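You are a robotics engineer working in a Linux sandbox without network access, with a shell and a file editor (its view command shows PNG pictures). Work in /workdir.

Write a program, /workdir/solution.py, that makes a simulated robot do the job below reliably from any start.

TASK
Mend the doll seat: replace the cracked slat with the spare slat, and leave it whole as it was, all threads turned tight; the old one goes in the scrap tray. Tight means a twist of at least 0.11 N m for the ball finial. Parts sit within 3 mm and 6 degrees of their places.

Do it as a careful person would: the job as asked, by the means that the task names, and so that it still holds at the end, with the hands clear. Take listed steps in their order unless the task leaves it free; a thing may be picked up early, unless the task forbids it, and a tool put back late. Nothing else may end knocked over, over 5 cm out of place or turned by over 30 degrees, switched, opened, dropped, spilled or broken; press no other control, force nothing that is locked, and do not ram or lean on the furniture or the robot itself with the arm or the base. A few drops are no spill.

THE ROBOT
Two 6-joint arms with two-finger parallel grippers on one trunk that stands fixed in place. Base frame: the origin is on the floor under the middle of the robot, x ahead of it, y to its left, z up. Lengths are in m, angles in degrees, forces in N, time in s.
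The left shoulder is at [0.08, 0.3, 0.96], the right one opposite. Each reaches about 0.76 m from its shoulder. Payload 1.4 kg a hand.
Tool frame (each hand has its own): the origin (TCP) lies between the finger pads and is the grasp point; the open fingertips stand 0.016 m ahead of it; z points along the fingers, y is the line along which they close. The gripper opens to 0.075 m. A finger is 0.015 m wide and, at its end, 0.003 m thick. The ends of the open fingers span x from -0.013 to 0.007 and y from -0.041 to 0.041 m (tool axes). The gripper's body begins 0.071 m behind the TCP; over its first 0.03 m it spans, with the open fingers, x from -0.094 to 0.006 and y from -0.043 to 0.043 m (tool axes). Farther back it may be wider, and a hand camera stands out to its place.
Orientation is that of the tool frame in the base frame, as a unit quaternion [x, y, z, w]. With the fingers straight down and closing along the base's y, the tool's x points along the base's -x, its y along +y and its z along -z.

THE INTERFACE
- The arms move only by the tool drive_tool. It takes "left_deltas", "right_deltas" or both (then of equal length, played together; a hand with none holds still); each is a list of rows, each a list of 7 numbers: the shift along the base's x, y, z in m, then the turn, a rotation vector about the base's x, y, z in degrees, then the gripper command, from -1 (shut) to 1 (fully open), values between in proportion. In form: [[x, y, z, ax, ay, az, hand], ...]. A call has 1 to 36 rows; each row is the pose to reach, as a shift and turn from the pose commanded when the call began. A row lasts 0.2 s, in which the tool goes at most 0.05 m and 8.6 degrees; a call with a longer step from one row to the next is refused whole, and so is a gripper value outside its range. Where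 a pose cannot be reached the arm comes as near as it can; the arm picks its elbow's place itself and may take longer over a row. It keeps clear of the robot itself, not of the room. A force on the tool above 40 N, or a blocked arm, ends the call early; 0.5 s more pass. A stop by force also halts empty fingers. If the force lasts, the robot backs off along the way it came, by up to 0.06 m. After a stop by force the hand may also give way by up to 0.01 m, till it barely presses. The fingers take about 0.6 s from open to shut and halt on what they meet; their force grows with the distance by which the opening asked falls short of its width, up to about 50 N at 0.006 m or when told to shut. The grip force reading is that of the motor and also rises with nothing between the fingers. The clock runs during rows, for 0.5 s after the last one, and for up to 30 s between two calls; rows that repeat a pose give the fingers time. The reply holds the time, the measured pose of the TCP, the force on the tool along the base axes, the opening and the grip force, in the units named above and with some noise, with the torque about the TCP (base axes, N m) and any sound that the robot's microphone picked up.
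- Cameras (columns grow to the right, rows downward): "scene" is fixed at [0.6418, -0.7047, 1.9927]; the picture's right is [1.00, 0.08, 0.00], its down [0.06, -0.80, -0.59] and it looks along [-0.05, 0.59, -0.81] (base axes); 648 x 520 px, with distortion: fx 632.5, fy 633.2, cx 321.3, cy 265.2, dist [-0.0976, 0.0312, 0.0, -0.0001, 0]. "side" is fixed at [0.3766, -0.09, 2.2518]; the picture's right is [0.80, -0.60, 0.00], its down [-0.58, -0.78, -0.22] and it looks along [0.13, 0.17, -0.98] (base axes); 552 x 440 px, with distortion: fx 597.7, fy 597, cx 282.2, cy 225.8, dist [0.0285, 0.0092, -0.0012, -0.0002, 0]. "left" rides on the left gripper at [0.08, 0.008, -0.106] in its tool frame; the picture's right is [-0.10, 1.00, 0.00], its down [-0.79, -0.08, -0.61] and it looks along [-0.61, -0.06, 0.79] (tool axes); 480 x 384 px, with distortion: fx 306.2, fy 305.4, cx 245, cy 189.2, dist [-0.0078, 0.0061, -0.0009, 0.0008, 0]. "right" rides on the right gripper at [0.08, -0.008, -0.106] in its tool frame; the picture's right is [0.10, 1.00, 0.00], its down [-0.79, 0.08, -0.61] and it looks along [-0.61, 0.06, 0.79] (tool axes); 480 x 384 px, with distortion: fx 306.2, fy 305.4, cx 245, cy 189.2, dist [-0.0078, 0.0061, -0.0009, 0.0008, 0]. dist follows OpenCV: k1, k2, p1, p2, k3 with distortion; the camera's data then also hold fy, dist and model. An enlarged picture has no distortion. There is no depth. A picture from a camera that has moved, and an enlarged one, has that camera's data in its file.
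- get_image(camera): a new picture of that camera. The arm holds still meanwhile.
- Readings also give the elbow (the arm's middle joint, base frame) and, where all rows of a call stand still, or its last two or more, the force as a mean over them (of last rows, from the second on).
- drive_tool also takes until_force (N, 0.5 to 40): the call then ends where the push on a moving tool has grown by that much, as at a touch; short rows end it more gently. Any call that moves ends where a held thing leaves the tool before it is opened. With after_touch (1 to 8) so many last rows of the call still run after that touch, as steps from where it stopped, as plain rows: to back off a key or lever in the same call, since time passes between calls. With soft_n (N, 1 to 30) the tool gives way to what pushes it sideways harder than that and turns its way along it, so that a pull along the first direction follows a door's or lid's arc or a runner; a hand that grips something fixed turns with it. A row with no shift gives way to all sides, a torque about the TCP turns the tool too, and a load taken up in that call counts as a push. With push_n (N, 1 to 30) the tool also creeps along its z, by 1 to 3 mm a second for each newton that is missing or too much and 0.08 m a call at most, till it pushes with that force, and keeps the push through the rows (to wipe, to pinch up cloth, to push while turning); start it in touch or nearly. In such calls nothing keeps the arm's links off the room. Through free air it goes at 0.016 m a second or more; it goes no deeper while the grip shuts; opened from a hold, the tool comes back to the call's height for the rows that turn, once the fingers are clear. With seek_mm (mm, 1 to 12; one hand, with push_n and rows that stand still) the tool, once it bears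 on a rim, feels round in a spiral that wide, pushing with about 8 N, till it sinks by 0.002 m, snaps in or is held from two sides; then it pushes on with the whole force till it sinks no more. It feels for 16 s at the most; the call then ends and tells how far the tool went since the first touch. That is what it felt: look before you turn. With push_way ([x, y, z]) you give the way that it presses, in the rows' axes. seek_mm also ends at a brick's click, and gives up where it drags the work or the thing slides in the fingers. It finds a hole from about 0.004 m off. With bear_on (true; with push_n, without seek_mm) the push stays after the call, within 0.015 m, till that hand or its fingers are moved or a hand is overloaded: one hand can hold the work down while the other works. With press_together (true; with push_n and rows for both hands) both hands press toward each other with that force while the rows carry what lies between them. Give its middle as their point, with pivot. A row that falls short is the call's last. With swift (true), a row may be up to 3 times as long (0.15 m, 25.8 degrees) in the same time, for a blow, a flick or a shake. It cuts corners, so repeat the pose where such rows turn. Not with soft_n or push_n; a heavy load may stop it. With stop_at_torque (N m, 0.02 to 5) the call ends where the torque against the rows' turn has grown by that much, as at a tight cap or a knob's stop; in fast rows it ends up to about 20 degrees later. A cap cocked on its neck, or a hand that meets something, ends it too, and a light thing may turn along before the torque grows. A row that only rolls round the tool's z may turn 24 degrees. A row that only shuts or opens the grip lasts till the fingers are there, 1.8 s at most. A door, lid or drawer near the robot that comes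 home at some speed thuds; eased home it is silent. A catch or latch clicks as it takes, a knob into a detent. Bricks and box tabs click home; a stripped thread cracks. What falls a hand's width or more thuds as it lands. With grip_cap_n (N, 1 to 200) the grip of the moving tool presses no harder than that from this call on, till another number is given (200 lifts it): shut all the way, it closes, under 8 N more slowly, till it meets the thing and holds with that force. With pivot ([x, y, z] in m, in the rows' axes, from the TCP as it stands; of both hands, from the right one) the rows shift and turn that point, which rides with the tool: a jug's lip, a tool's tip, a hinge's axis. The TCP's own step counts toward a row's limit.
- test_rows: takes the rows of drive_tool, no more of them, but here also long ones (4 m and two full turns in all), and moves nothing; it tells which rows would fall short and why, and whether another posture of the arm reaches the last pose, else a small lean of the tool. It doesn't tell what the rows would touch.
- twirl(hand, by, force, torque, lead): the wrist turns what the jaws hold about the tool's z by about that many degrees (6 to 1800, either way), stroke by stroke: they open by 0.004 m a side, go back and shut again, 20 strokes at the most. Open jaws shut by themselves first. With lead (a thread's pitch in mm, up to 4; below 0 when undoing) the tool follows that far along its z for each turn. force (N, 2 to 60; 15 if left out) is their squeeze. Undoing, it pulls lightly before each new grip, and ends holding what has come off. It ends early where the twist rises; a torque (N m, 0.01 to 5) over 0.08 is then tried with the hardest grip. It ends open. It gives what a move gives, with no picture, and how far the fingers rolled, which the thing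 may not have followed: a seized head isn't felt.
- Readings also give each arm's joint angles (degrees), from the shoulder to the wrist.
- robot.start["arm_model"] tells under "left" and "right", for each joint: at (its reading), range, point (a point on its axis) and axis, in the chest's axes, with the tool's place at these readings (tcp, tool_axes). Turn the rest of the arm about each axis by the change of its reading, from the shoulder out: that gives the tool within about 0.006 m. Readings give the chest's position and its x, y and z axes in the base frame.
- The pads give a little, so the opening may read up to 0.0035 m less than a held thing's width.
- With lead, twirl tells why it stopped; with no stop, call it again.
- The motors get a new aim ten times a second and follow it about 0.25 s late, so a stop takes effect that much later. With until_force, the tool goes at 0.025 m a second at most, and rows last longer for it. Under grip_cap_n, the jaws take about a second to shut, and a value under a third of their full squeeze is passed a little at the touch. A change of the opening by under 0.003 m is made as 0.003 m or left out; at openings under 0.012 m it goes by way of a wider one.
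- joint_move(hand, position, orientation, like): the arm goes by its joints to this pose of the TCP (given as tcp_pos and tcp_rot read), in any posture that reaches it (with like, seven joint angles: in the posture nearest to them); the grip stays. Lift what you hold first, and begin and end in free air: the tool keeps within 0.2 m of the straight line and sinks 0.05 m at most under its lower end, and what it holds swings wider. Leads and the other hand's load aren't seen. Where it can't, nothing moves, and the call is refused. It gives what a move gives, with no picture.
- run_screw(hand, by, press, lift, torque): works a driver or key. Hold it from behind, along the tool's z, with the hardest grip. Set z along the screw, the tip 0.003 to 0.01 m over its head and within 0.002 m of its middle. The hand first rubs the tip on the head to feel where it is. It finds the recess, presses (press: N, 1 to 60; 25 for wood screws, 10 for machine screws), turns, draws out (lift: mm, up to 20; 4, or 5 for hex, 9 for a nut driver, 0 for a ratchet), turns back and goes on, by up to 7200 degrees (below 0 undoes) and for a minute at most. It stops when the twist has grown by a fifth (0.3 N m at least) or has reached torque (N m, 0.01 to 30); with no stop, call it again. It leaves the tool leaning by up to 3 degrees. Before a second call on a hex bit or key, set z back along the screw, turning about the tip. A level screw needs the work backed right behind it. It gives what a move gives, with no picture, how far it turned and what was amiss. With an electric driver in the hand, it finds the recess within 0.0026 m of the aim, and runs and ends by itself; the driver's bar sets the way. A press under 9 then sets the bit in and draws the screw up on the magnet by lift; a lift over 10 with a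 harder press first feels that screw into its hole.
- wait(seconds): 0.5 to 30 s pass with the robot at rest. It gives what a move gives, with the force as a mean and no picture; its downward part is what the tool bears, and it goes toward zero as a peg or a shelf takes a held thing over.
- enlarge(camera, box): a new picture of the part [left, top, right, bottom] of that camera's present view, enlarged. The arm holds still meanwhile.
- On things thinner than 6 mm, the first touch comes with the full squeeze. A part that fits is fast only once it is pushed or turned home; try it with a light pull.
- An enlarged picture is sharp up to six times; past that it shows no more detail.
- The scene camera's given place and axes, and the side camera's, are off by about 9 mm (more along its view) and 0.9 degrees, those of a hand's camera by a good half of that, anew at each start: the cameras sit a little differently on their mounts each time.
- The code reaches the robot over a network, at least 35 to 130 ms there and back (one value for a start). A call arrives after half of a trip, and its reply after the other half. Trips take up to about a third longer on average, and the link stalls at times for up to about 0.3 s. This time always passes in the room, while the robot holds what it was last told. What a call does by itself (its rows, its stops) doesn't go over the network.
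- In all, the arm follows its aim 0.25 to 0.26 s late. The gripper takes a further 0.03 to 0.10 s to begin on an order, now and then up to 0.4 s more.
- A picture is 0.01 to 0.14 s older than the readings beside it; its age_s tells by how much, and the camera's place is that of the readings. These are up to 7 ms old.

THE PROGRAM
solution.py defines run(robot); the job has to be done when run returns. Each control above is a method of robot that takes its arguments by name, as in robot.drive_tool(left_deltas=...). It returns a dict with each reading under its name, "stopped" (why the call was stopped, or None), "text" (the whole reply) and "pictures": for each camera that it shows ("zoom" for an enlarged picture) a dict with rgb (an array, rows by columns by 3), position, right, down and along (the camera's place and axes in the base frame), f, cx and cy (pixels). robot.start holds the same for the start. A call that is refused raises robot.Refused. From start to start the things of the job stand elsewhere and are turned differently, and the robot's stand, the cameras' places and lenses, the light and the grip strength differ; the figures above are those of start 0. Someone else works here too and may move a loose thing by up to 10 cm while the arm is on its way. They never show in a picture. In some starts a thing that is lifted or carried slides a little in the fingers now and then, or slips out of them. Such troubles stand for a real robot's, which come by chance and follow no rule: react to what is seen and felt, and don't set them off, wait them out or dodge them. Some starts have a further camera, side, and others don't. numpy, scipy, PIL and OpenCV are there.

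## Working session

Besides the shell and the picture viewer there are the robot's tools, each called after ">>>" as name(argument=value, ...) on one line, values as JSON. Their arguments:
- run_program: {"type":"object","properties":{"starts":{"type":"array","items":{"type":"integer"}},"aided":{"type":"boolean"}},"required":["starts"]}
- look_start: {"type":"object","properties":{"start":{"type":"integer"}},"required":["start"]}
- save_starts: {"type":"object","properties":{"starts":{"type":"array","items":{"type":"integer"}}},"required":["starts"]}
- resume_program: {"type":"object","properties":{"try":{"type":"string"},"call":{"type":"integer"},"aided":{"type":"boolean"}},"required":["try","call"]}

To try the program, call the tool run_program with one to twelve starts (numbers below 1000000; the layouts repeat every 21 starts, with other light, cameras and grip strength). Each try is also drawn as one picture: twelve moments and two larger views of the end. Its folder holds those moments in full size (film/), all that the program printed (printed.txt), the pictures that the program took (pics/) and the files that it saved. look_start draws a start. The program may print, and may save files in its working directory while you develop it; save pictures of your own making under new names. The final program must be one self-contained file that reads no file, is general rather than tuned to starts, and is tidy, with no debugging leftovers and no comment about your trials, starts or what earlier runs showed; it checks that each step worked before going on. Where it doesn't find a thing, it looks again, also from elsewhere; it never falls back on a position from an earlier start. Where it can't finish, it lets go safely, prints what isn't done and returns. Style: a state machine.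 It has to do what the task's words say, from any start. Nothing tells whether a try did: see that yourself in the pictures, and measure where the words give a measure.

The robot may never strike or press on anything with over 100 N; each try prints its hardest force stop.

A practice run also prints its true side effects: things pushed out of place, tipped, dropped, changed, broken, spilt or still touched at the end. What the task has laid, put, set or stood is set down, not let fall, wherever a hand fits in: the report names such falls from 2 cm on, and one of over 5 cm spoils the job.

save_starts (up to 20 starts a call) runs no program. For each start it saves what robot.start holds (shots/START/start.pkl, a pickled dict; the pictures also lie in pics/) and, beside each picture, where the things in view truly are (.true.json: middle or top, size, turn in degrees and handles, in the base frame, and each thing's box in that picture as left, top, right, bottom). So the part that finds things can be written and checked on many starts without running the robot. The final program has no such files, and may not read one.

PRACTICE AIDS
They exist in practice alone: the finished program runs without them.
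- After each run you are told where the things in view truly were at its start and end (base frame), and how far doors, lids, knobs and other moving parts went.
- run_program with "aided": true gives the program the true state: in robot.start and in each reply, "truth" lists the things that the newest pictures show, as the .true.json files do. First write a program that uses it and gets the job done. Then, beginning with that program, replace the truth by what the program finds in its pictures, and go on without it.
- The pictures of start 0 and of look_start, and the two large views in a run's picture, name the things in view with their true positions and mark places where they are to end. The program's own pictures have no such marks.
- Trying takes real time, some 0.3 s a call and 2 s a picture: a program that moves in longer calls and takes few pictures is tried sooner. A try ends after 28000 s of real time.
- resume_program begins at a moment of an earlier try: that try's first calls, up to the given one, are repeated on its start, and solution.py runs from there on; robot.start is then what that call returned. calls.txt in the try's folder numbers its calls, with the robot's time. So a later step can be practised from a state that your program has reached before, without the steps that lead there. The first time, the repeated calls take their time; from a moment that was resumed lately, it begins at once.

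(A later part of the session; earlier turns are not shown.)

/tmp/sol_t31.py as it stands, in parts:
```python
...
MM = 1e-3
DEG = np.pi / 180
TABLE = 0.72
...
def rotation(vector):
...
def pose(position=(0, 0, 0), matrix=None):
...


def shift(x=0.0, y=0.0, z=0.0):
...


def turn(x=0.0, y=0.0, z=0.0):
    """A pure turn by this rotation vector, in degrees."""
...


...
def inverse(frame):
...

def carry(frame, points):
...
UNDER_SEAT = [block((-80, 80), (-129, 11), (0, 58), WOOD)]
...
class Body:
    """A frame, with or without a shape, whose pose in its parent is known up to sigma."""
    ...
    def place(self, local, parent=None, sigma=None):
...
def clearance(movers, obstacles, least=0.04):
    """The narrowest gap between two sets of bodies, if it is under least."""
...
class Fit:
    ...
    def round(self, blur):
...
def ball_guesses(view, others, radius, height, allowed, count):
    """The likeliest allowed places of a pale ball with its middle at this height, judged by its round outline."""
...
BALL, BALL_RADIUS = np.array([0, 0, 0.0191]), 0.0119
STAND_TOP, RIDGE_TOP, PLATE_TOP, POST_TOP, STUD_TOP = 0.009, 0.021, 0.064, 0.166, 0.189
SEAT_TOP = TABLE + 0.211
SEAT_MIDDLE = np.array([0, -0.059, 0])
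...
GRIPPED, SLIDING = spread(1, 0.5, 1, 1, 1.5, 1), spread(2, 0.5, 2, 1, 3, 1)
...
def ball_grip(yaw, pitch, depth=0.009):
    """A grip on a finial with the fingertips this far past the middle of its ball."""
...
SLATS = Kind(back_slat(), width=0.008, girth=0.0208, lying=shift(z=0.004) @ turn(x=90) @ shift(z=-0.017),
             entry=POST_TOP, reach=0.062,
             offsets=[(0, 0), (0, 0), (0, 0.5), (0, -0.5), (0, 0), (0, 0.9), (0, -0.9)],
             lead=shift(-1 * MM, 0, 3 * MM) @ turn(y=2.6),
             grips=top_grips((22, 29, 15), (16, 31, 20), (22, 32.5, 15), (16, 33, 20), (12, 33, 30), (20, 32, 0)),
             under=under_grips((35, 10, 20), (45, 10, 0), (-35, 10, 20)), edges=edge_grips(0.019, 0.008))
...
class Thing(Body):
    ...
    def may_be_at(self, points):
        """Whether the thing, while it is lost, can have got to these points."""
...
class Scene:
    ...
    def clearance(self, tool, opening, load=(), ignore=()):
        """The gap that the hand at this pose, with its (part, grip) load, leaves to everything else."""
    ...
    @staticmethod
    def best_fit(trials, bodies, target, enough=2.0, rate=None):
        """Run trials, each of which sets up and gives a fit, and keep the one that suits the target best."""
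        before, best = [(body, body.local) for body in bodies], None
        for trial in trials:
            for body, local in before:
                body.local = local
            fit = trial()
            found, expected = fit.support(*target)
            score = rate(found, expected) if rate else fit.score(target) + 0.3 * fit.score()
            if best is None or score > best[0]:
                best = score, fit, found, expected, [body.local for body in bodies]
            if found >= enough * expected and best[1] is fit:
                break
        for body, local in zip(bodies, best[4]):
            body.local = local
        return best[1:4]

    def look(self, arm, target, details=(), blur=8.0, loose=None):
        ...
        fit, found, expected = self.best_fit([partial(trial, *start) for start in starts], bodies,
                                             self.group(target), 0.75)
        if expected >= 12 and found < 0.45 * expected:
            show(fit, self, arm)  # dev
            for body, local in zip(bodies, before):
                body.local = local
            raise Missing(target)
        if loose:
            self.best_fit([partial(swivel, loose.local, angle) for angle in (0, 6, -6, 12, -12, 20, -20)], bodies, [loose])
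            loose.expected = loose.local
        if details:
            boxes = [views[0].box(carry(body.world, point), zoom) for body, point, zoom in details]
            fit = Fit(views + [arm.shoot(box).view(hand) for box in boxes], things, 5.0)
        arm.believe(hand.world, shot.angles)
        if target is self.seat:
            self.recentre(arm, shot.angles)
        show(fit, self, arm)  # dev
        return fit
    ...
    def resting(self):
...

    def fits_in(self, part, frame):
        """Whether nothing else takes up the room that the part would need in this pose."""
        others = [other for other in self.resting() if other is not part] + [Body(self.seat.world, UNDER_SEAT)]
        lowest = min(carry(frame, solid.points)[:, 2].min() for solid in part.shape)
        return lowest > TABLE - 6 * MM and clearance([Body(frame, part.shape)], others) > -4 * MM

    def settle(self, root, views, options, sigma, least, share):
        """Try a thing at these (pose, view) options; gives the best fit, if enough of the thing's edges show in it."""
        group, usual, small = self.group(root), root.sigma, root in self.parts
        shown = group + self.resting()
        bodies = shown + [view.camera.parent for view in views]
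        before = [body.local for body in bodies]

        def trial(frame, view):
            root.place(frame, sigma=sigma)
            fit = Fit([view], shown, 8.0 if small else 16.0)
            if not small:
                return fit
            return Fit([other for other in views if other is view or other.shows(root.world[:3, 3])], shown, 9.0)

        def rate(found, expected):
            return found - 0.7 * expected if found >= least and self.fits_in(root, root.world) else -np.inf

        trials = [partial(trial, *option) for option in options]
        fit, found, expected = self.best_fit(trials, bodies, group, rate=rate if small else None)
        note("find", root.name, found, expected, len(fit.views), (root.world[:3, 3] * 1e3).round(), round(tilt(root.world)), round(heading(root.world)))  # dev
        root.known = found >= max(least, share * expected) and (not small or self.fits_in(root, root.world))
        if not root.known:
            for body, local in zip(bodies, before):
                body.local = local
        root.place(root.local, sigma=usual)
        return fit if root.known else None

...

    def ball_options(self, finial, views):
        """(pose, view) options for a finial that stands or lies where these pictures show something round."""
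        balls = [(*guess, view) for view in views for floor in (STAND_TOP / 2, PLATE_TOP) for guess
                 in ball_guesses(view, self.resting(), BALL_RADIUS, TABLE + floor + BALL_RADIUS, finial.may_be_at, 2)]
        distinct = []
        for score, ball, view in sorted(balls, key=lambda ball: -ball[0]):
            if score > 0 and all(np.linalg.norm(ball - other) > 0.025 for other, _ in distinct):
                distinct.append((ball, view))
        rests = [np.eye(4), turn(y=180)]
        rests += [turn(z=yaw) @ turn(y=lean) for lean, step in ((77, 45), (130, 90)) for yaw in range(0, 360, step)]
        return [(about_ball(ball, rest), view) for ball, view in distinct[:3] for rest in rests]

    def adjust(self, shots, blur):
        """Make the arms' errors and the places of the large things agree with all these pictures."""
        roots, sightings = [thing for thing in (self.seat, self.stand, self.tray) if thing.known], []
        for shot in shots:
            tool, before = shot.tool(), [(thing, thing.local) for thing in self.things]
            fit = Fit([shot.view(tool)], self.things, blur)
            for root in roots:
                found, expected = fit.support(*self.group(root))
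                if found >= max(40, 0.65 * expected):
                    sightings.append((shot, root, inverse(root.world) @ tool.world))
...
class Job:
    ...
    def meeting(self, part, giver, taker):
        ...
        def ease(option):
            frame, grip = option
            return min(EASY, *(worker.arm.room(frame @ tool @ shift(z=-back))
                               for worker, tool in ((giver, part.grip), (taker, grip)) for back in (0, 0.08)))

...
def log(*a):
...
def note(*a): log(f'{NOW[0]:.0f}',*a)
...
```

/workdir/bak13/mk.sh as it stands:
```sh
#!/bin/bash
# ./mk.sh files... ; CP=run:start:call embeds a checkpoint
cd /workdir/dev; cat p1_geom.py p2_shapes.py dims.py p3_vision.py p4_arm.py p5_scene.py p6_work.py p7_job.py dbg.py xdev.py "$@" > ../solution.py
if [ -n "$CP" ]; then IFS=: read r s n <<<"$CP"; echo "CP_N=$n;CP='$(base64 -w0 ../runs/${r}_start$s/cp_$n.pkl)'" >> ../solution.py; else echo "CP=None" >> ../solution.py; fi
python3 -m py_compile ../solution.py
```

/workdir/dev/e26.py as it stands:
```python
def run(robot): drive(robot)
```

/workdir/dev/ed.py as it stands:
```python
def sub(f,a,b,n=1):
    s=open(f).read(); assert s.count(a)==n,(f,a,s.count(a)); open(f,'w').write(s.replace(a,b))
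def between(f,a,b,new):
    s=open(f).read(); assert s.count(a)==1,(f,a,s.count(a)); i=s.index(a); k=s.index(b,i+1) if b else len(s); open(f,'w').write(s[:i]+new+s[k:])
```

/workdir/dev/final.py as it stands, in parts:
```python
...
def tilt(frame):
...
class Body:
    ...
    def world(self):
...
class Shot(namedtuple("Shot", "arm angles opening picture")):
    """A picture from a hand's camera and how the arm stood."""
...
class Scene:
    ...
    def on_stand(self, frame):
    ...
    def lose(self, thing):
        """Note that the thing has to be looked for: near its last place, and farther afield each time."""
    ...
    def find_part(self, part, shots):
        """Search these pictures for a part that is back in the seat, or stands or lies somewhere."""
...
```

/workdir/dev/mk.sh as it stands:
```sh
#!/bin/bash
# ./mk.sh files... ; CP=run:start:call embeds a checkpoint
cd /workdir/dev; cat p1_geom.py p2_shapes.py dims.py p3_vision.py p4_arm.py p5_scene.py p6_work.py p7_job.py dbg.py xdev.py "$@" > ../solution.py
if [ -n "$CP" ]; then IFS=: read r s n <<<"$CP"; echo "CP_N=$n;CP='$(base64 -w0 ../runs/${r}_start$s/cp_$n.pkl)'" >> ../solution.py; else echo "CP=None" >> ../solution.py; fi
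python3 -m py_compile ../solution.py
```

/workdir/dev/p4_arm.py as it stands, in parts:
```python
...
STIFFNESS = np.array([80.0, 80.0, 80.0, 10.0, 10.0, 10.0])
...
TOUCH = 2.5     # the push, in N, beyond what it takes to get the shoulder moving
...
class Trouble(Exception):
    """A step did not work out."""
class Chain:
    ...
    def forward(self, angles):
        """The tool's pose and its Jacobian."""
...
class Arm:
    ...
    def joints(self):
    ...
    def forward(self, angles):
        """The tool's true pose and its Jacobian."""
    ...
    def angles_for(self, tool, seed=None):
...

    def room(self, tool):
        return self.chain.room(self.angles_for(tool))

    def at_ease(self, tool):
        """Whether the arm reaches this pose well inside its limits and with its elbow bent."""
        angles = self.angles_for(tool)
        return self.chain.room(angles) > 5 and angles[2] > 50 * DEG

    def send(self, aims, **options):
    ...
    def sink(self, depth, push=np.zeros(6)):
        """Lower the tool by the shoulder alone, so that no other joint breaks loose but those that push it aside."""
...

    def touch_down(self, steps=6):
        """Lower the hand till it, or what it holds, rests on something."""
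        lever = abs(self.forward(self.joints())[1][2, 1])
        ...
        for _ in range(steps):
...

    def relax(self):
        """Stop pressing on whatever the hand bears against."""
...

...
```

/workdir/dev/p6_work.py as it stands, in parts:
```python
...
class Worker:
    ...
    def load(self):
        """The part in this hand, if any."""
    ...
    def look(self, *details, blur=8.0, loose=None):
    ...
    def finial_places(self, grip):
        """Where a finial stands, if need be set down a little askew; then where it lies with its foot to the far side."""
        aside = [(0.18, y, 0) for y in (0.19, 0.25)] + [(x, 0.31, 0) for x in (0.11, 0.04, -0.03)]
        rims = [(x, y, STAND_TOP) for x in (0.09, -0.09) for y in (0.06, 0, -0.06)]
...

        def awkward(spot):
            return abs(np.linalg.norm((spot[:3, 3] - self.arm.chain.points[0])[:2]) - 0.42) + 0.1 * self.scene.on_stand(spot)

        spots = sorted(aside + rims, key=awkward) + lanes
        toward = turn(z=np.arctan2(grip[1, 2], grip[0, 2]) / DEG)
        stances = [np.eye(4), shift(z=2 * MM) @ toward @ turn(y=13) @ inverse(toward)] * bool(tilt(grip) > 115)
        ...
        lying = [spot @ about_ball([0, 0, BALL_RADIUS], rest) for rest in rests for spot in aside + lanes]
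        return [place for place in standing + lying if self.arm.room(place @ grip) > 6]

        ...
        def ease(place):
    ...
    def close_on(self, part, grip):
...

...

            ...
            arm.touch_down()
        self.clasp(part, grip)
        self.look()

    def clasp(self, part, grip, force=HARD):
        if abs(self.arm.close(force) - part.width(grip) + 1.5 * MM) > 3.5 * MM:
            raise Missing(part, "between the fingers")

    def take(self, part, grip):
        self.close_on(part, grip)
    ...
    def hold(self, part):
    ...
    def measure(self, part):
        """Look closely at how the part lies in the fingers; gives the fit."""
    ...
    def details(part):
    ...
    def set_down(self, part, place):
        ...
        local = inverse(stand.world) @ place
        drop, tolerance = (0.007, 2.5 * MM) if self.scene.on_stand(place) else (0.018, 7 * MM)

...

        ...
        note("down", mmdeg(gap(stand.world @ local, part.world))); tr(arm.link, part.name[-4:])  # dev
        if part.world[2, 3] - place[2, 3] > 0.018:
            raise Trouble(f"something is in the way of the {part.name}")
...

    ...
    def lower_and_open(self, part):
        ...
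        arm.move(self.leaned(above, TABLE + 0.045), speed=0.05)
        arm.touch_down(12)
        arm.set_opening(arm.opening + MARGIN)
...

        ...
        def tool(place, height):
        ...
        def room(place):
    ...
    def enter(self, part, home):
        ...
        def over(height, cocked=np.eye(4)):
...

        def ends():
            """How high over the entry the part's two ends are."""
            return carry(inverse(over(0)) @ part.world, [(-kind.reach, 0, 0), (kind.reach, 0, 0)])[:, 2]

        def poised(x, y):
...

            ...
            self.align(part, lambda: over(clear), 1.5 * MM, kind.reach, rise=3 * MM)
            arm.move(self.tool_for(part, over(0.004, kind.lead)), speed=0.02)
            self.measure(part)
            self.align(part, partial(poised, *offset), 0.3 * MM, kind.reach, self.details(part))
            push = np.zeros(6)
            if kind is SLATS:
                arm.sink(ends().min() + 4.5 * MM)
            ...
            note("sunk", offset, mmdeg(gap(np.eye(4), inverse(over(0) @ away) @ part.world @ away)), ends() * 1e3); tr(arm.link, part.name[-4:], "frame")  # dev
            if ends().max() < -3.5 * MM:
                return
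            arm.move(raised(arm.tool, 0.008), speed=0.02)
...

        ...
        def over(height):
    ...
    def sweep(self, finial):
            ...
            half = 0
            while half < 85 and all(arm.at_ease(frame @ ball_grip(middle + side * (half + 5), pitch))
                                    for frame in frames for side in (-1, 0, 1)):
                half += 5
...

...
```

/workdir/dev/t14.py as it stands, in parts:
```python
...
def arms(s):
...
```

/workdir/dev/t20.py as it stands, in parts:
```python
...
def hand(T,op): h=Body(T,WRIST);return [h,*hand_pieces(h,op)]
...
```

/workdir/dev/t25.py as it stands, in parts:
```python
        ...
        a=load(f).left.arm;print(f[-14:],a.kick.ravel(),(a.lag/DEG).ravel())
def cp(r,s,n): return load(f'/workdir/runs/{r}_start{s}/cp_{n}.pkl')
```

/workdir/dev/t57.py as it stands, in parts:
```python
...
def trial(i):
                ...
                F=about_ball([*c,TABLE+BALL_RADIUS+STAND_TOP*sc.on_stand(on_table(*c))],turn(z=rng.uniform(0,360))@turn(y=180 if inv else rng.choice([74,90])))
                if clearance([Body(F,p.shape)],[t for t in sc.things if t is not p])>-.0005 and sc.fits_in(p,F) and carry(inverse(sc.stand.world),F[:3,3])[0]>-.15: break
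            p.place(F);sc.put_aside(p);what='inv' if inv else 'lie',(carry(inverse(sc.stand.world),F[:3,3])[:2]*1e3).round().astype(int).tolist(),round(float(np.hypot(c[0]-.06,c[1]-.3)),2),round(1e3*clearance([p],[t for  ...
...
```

View /workdir/v/a.png

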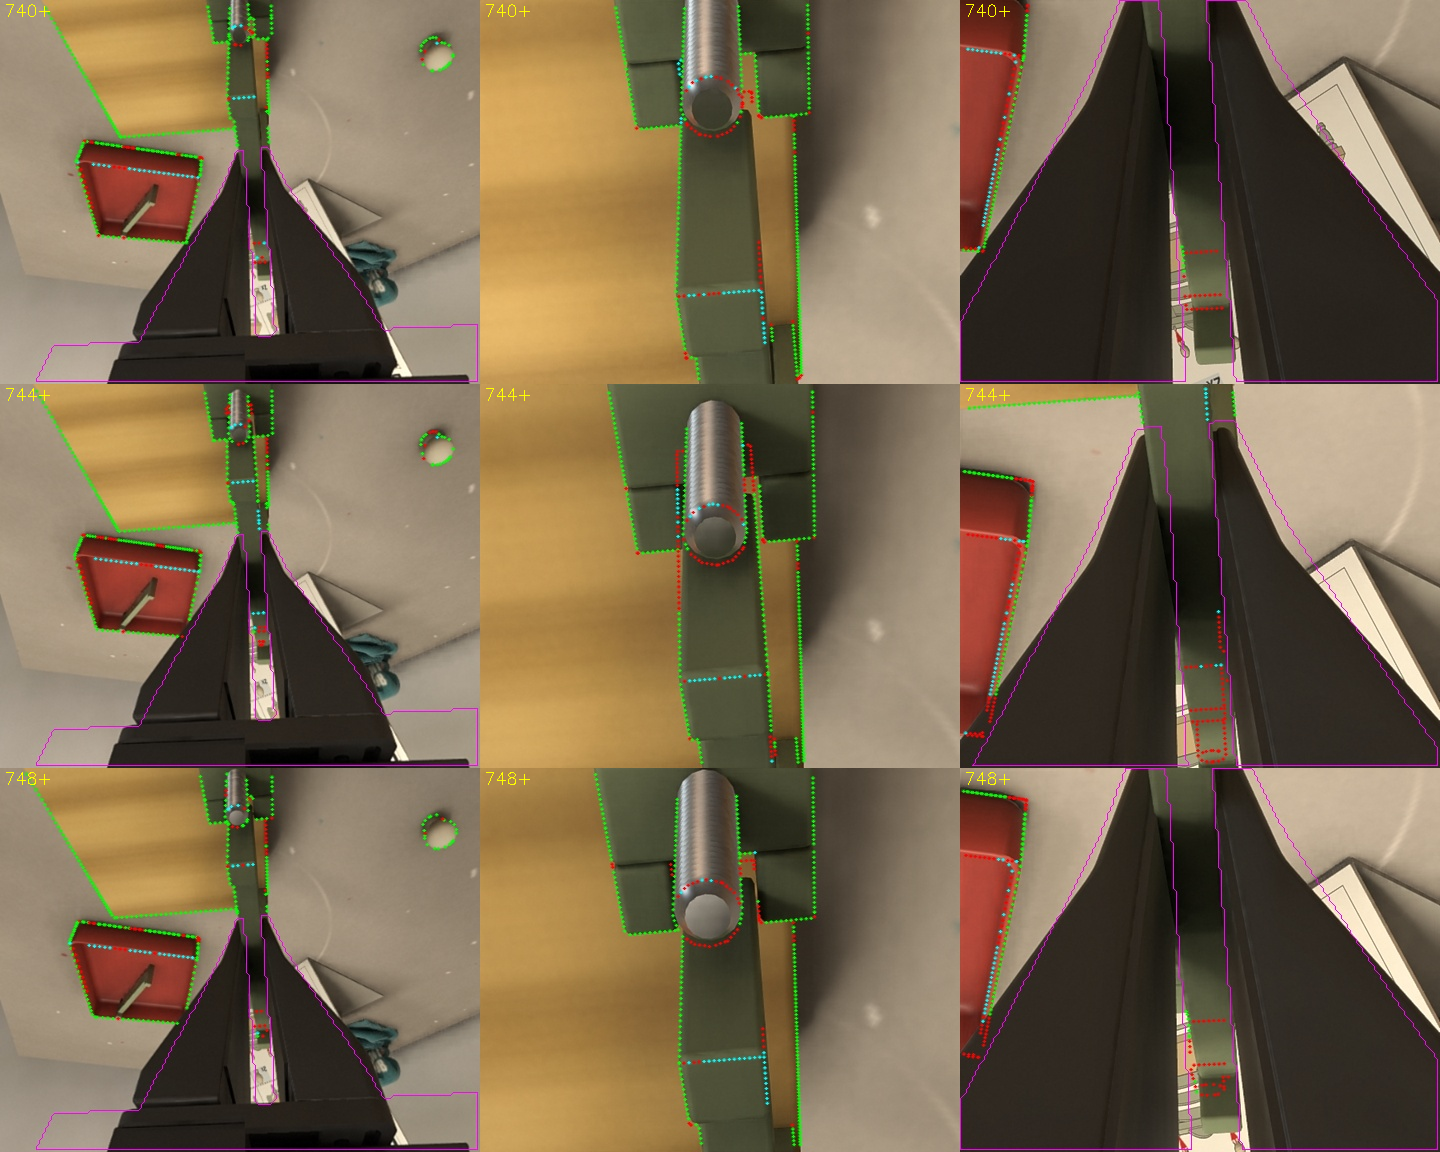

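```bash
cd /workdir/dev; grep -A4 "cp 608 search spare" ../runs/068_start55/log.txt | cut -c1-200;  grep -A4 "cp 1071 search top" ../runs/068_start55/log.txt | cut -c1-200; cat > ch6.py <<'E'
from ed import *
between('p4_arm.py','    def touch_down(','    def relax(','''    def touch_down(self, reach=0.045):
        """Lower the hand, by this much at the most, till it or what it holds rests on something."""
        lever = abs(self.forward(self.joints())[1][2, 1])
        stride = lever * (self.lag[0, 1] / 2 + TOUCH * lever / STIFFNESS[1])
        heights, shortfall = [self.tool[2, 3]], 0.0
        while heights[0] - heights[-1] < reach:
            self.sink(stride + shortfall)
            heights.append(self.tool[2, 3])
            sunk = heights[-2] - heights[-1]
            note("sink", round(sunk * 1e3, 1), "of", round(stride * 1e3, 1))  # dev
            if len(heights) == 2 and sunk < min(0.65 * stride, 4 * MM):
                shortfall = stride - max(sunk, 0.0)     # the shoulder's friction may be higher than was reckoned
            elif sunk < 0.3 * stride:
                return self.relax()
        raise Trouble(f"the {self.side} hand finds nothing to rest on")

''')
sub('p6_work.py','arm.touch_down(12)','arm.touch_down(0.08)')
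sub('p6_work.py','else (0.018, 7 * MM)','else (0.02, 7 * MM)')
sub('p6_work.py','place[2, 3] > 0.018:','place[2, 3] > 0.022:')
# elbow
sub('p4_arm.py','''    def at_ease(self, tool):
        """Whether the arm reaches this pose well inside its limits and with its elbow bent."""
        angles = self.angles_for(tool)
        return self.chain.room(angles) > 5 and angles[2] > 50 * DEG
''','''    def ease(self, tool, bend=35):
        """The same, if the elbow is to keep this much of a bend: an arm that is stretched out has no reach to spare."""
        angles = self.angles_for(tool)
        return min(self.chain.room(angles), 0 if angles is None else angles[2] / DEG - bend)
''')
sub('p4_arm.py','''    def room(self, tool):
''','''    def room(self, tool):
        """Degrees left to the nearest joint limit with the tool at this pose."""
''')
sub('p6_work.py','''all(arm.at_ease(frame @ ball_grip(middle + side * (half + 5), pitch))
''','''all(arm.ease(frame @ ball_grip(middle + side * (half + 5), pitch), 45) > 5
''')
sub('p6_work.py','if self.arm.room(place @ grip) > 6]','if self.arm.ease(place @ grip) > 7]')
sub('p7_job.py','worker.arm.room(frame @ tool @ shift(z=-back))','worker.arm.ease(frame @ tool @ shift(z=-back))')
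# take over
sub('p6_work.py','''        self.clasp(part, grip)
        self.look()
        self.hold(part)

    def withdraw''','''        self.clasp(part, grip)
        self.look()
        self.hold(part)
        across = part.local[:3, 1] * np.sign(part.local[1, 1])
        between_pads = pose(matrix=rotation(np.cross(across, [0, 1, 0]))) @ part.local
        part.place(shift(y=-between_pads[1, 3]) @ between_pads, arm.body, GRIPPED)

    def withdraw''')
# enter
sub('p6_work.py','''        def ends():
            """How high over the entry the part's two ends are."""
            return carry(inverse(over(0)) @ part.world, [(-kind.reach, 0, 0), (kind.reach, 0, 0)])[:, 2]
''','''        def ends(in_hand=None):
            """How high over the entry the part's two ends are, or would be if it lay like this in the hand."""
            frame = part.world if in_hand is None else arm.body.world @ in_hand
            return carry(inverse(over(0)) @ frame, [(-kind.reach, 0, 0), (kind.reach, 0, 0)])[:, 2]
''')
sub('p6_work.py','''kind.lead)), speed=0.02)
            self.measure(part)
''','''kind.lead)), speed=0.02)
            self.look(*self.details(part))
''')
sub('p6_work.py','''            push = np.zeros(6)
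            if kind is SLATS:''','''            push, untouched = np.zeros(6), part.local
            if kind is SLATS:''')
sub('p6_work.py','''            if ends().max() < -3.5 * MM:
''','''            note("rigid", ends(untouched) * 1e3)  # dev
            if ends().max() < -3.5 * MM and ends(untouched).mean() < -4 * MM:
''')
sub('p5_scene.py','''    def best_fit(trials, bodies, target, enough=2.0, rate=None):
        """Run trials, each of which sets up and gives a fit, and keep the one that suits the target best."""''','''    def best_fit(trials, bodies, target, enough=2.0, rate=None, lead=0.0):
        """Run trials, each of which sets up and gives a fit, and keep the one that suits the target best.

        The first one starts with a lead over the others."""''')
sub('p5_scene.py','''                best = score, fit, found''','''                best = score + lead * (best is None), fit, found''')
sub('p5_scene.py','''            self.best_fit([partial(swivel, loose.local, angle) for angle in (0, 6, -6, 12, -12, 20, -20)], bodies, [loose])
''','''            swivels = [partial(swivel, loose.local, angle) for angle in (0, 6, -6, 12, -12, 20, -20)]
            self.best_fit(swivels, bodies, [loose], lead=1.5)
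''')
# searching
between('p5_scene.py','    def fits_in(','    def settle(','''    def may_rest(self, part, frame):
        """Whether the part in this pose would be borne by the table or a thing on it, and take up no other's room."""
        others = [other for other in self.resting() if other is not part] + [Body(self.seat.world, UNDER_SEAT)]
        height = min(carry(frame, solid.points)[:, 2].min() for solid in part.shape) - TABLE
        apart = clearance([Body(frame, part.shape)], others)
        over_table = carry(inverse(self.stand.world), frame[:3, 3])[0] > TABLE_END
        return over_table and height > -6 * MM and apart > -4 * MM and min(height, apart) < 0.015

''')
import re
s=open('p5_scene.py').read().replace('self.fits_in(','self.may_rest(');open('p5_scene.py','w').write(s)
sub('p5_scene.py','SEAT_TOP = ','TABLE_END = -0.2    # along the slat stand, from its middle\nSEAT_TOP = ')
between('p5_scene.py','    def ball_options(','        rests = [np.eye(4), turn(y=180)]','''    def ball_options(self, finial, views):
        """(pose, view) options for a finial that stands or lies where several pictures show something round."""
        def on_plate(points):
            return np.linalg.norm(points - carry(self.seat.world, SEAT_MIDDLE + [0, 0, PLATE_TOP]), axis=-1) < 0.1

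        def on_table_top(points):
            return finial.may_be_at(points) & (carry(inverse(self.stand.world), points)[..., 0] > TABLE_END)

        balls = [(*guess, view) for view in views for floor, allowed in ((STAND_TOP / 2, on_table_top), (PLATE_TOP, on_plate))
                 for guess in ball_guesses(view, self.resting(), BALL_RADIUS, TABLE + floor + BALL_RADIUS, allowed, 3)
                 if guess[0] > 0]

        def backing(option):
            agreed = {view: score for score, ball, view in balls[::-1] if np.linalg.norm(ball - option[1]) < 0.015}
            return option[0] + sum(sorted(agreed.values())[-3:])

        distinct = []
        for _, ball, view in sorted(balls, key=backing, reverse=True):
            if all(np.linalg.norm(ball - other) > 0.025 for other, _ in distinct):
                distinct.append((ball, view))
''')
sub('p6_work.py','[(x, 0.31, 0) for x in (0.11, 0.04, -0.03)]','[(x, 0.31, 0) for x in (0.11, 0.04, -0.02)]')
E
python3 ch6.py; sed -i 's/sc.fits_in/sc.may_rest/' t57.py; ./mk.sh e26.py; cp ../solution.py /tmp/sol_t31.py; cat t54.py; (timeout 560 python3 t54.py 0 > /tmp/a0.txt 2>&1 &); timeout 560 python3 t54.py 1 > /tmp/a1.txt 2>&1; sleep 10; cat /tmp/a0.txt /tmp/a1.txt | cut -c1-200
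```

```text
## cp 608 search spare slat t=1049.5
## cp 661 shots t=1132.1
      truth ('cracked', 647, -171, 728, 104.0, 90)
1132 find spare slat 171 176 7 [212. 305. 729.] 1 -59
## cp 661 fetch spare slat t=1132.1
## cp 1071 search top rail t=1608.4
## cp 1124 shots t=1690.7
      truth ('cracked', 647, -171, 728, 104.0, 90)
1691 find top rail 363 370 9 [455. 486. 721.] 1 121
## cp 1124 fetch top rail t=1690.7
exec(open('t31.py').read().split("if __name__")[0])
out=[]
def sd(w,part,place):
    tool=place@part.grip;L=inverse(w.scene.stand.world)
    out.append(f"{''.join(x[0] for x in part.name.split())}{(carry(L,place[:3,3])[:2]*1e3).round().astype(int).tolist()}r{round(w.reach(part.grip,[place]))}")
    set_down(w,part,place)
Worker.set_down=sd
for n in range(int(sys.argv[1]),21,2):
    out.clear();r=play(n,0);print(n,r[0],len(r[2]),*out,r[3] or '',flush=True)
0 True 29 rf[-20, 310]r25 lf[40, 310]r71 tr[40, 245]r34 ts[40, 200]r35 ms[40, 160]r36 ss[0, 127]r39 
2 True 27 rf[180, 190]r23 lf[180, 250]r64 tr[40, 245]r28 ts[40, 200]r33 ms[40, 160]r33 
4 True 29 rf[180, 190]r39 lf[-20, 310]r57 tr[40, 245]r50 ts[40, 200]r53 ms[40, 160]r44 ss[0, 127]r49 
6 True 27 rf[180, 190]r26 lf[180, 250]r65 tr[40, 245]r26 ts[40, 200]r25 ms[40, 160]r25 
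8 True 29 rf[180, 190]r33 lf[-20, 310]r45 tr[40, 245]r44 ts[40, 200]r46 ms[40, 160]r48 ss[0, 127]r56 
10 True 29 rf[180, 190]r34 lf[180, 250]r71 tr[40, 245]r35 ts[40, 200]r35 ms[40, 160]r36 ss[0, 127]r51 
12 True 27 rf[90, 60]r60 lf[180, 190]r66 tr[40, 200]r30 ts[40, 160]r35 ms[0, 127]r30 
14 True 27 rf[180, 190]r41 lf[180, 250]r61 tr[40, 245]r32 ts[40, 200]r36 ms[40, 160]r37 
16 True 29 rf[180, 190]r33 lf[-20, 310]r65 tr[40, 245]r50 ts[40, 200]r53 ms[40, 160]r51 ss[0, 127]r56 
18 True 29 rf[180, 190]r37 lf[-20, 310]r33 tr[40, 245]r47 ts[40, 200]r49 ms[40, 160]r48 ss[0, 127]r53 
1 True 29 rf[-20, 310]r52 lf[180, 190]r57 tr[40, 245]r54 ts[40, 200]r57 ms[40, 160]r50 ss[0, 127]r54 
3 True 27 rf[-20, 310]r26 lf[180, 190]r67 tr[40, 245]r44 ts[40, 200]r53 ms[40, 160]r59 
5 True 29 rf[180, 190]r35 lf[-20, 310]r46 tr[40, 245]r41 ts[40, 200]r43 ms[40, 160]r45 ss[0, 127]r55 
7 True 29 rf[180, 190]r38 lf[180, 250]r64 tr[40, 245]r37 ts[40, 200]r38 ms[40, 160]r39 ss[0, 127]r51 
9 True 29 rf[40, 310]r36 lf[180, 190]r54 tr[40, 245]r52 ts[40, 200]r50 ms[40, 160]r41 ss[0, 127]r49 
11 True 27 rf[180, 190]r34 lf[180, 250]r70 tr[40, 245]r33 ts[40, 200]r34 ms[40, 160]r35 
13 True 29 rf[-20, 310]r22 lf[180, 250]r56 tr[40, 245]r40 ts[40, 200]r42 ms[40, 160]r43 ss[0, 127]r27 
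15 True 27 rf[-20, 310]r23 lf[180, 190]r19 tr[40, 245]r43 ts[40, 200]r51 ms[40, 160]r53 
17 True 30 rf[-90, 60]r52 lf[180, 250]r54 tr[40, 245]r30 ts[40, 200]r29 ms[40, 160]r30 ss[-20, 127]r39 
19 True 29 rf[-90, 60]r53 lf[40, 310]r64 tr[40, 245]r23 ts[40, 200]r23 ms[40, 160]r22 ss[0, 127]r49 
```

```bash
cd /workdir/dev; python3 - <<'E'
from ed import *
sub('p6_work.py','''        def awkward(spot):
            return abs(np.linalg.norm((spot[:3, 3] - self.arm.chain.points[0])[:2]) - 0.42) + 0.1 * self.scene.on_stand(spot)
''','''        def awkward(spot):
            distance = np.linalg.norm((spot[:3, 3] - self.arm.chain.points[0])[:2])
            to_the_end = carry(inverse(self.scene.stand.world), spot[:3, 3])[0] - TABLE_END
            return abs(distance - 0.42) + 0.1 * self.scene.on_stand(spot) + 0.8 * max(0.0, 0.25 - to_the_end)
''')
E
./mk.sh e26.py; cat > t67.py <<'E'
from t25 import *
import glob,re,time
def note(*a): pass
F=sorted(glob.glob('../runs/0[56]*/views_*.pkl')+glob.glob('../runs/0[56]*/shots_*.pkl'))
k=0
for f in F:
    n=int(f.split('_')[-1][:-4]);c=f.rsplit('/',1)[0]+f'/cp_{n}.pkl'
    if n<100: continue
    if 'shots' in f:
        L=[l for l in open(f.rsplit('/',1)[0]+'/log.txt') if l.startswith('## cp')]
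        i=[i for i,l in enumerate(L) if l.split()[2:4]==[str(n),'shots']][0]
        if 'finial' not in L[i-1]: continue
        c=f.rsplit('/',1)[0]+f'/cp_{L[i-1].split()[2]}.pkl'
    k+=1
    if k%2!=int(sys.argv[1]): continue
    try: j=load(c)
    except Exception as e: print(f,'load',repr(e)[:60]);continue
    sc=j.scene;S,T=pickle.load(open(f,'rb'));arms={a.side:a for a in sc.arms};shots=[Shot(arms[s],a,o,p) for s,a,o,p in S]
    if 'views' in f and not sc.lost:
        tc=shots[-1].arm.forward(shots[-1].angles)[0][:3,3];sc.lose(min(sc.finials,key=lambda p:np.linalg.norm(p.world[:3,3]-tc)))
    for p in [p for p in sc.lost if p in sc.finials]:
        t=time.time();ok=sc.find_part(p,shots);mid=carry(p.world,[0,0,.0155])
        tt=min([t for t in T if 'finial' in t['name']],key=lambda t:np.linalg.norm(t['centre']-mid),default=None)
        print(f[8:-4],ok,round(tilt(p.world)),tt and (((mid-tt['centre'])*1e3).round(),tt['tilt']),round(time.time()-t),flush=True)
E
(timeout 570 python3 t67.py 0 > /tmp/a0.txt 2>&1 &); timeout 570 python3 t67.py 1 > /tmp/a1.txt 2>&1; sleep 5; sort /tmp/a0.txt /tmp/a1.txt | cut -c1-200
```

```text
053_start10/shots_1367 True 74 (array([29., 13., -4.]), 73) 156
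053_start10/shots_1437 False 0 (array([-423.,  154., -530.]), 73) 172
053_start10/shots_1533 False 82 (array([-136.,  284.,  -16.]), 0) 77
053_start11/shots_1215 True 139 (array([-1.,  4., -1.]), 139) 131
053_start14/shots_1665 False 0 (array([12.,  1.,  1.]), 0) 201
053_start3/shots_1137 True 0 (array([-8.,  4.,  0.]), 0) 177
```

```bash
cd /workdir/dev; pkill -f t67.py; grep -B4 -A4 "cp 1665 shots" ../runs/053_start14/log.txt | cut -c1-180; grep -B1 -A4 "cp 1437 shots" ../runs/053_start10/log.txt | cut -c1-180; sed -i "s#^F=.*#F=sorted(sum((glob.glob('../runs/'+g) for g in sys.argv[2:]),[]))#" t67.py; (timeout 570 python3 t67.py 0 '06*/views_*.pkl' '05[5-9]*/views_*.pkl' > /tmp/a0.txt 2>&1 &); timeout 570 python3 t67.py 1 '06*/views_*.pkl' '05[5-9]*/views_*.pkl' > /tmp/a1.txt 2>&1; sleep 5; sort /tmp/a0.txt /tmp/a1.txt | cut -c1-200
```

```text
      look#1604 [ 5.  -2.7  2.1  1.7  1.2  0.1] seat [489. 127.] -74 seat:56/60 stand:74/74 tray:40/43 toprai:8/12 rightf:0/15 spares:10/10
TROUBLE 2358.4 fetch Missing('the right finial is not to be seen') ['fetch', 'take', 'close_on', 'travel', 'look', 'look']
## cp 1604 recover  t=2358.4
## cp 1612 search right finial t=2372.5
## cp 1665 shots t=2453.6
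      truth ('cracked', 687, -117, 728, -50.0, 90)
2454 find right finial 13 78 8 [465. 200. 914.] 3 -74
2454 find right finial 23 27 6 [337. 709. 736.] 78 116
## cp 1665 fetch right finial t=2453.6
## cp 1375 search left finial t=1979.9
## cp 1437 shots t=2084.6
      truth ('ball fi', 495, -154, 732, -134.0, 73) ('cracked', 671, -61, 728, 119.0, 90)
2085 find left finial 86 112 7 [227. 673. 726.] 81 130
## cp 1437 fetch left finial t=2084.6
2085 fetch by left [-10.94   0.    20.6    0.   -77.     0.  ]
056_start12/views_1034 True 179 (array([1., 7., 2.]), 180) 11
057_start12/views_1095 True 138 (array([-7.,  2.,  0.]), 139) 15
057_start12/views_1144 True 74 (array([-8.,  1., -1.]), 74) 14
057_start12/views_1200 True 91 (array([-8.,  2., -1.]), 90) 11
057_start12/views_1258 True 91 (array([-5.,  6., -2.]), 90) 12
057_start12/views_1305 True 91 (array([-6.,  4., -1.]), 90) 12
063_start38/views_1211 True 88 (array([-3.,  8.,  0.]), 90) 61
066_start38/views_1211 True 88 (array([-3.,  8.,  1.]), 90) 65
067_start38/views_1211 True 88 (array([-3.,  8.,  0.]), 90) 53
067_start38/views_1286 True 91 (array([-6., 14.,  4.]), 90) 13
068_start45/views_1024 True 140 (array([-3.,  9.,  5.]), 139) 5
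068_start45/views_1102 True 88 (array([-2.,  1.,  3.]), 90) 17
068_start45/views_1249 False 6 (array([-193.,   24.,   60.]), 90) 19
068_start45/views_1364 True 132 (array([-70., 156.,  -4.]), 90) 17
068_start51/views_1374 True 92 (array([ 5.,  9., -2.]), 90) 14
```

```bash
cd /workdir/dev; ./mk.sh e26.py; mkdir -p ../bak14; cp p*.py dims.py ../bak14/; tail -2 ../solution.py
```

```text
def run(robot): drive(robot)
CP=None
```

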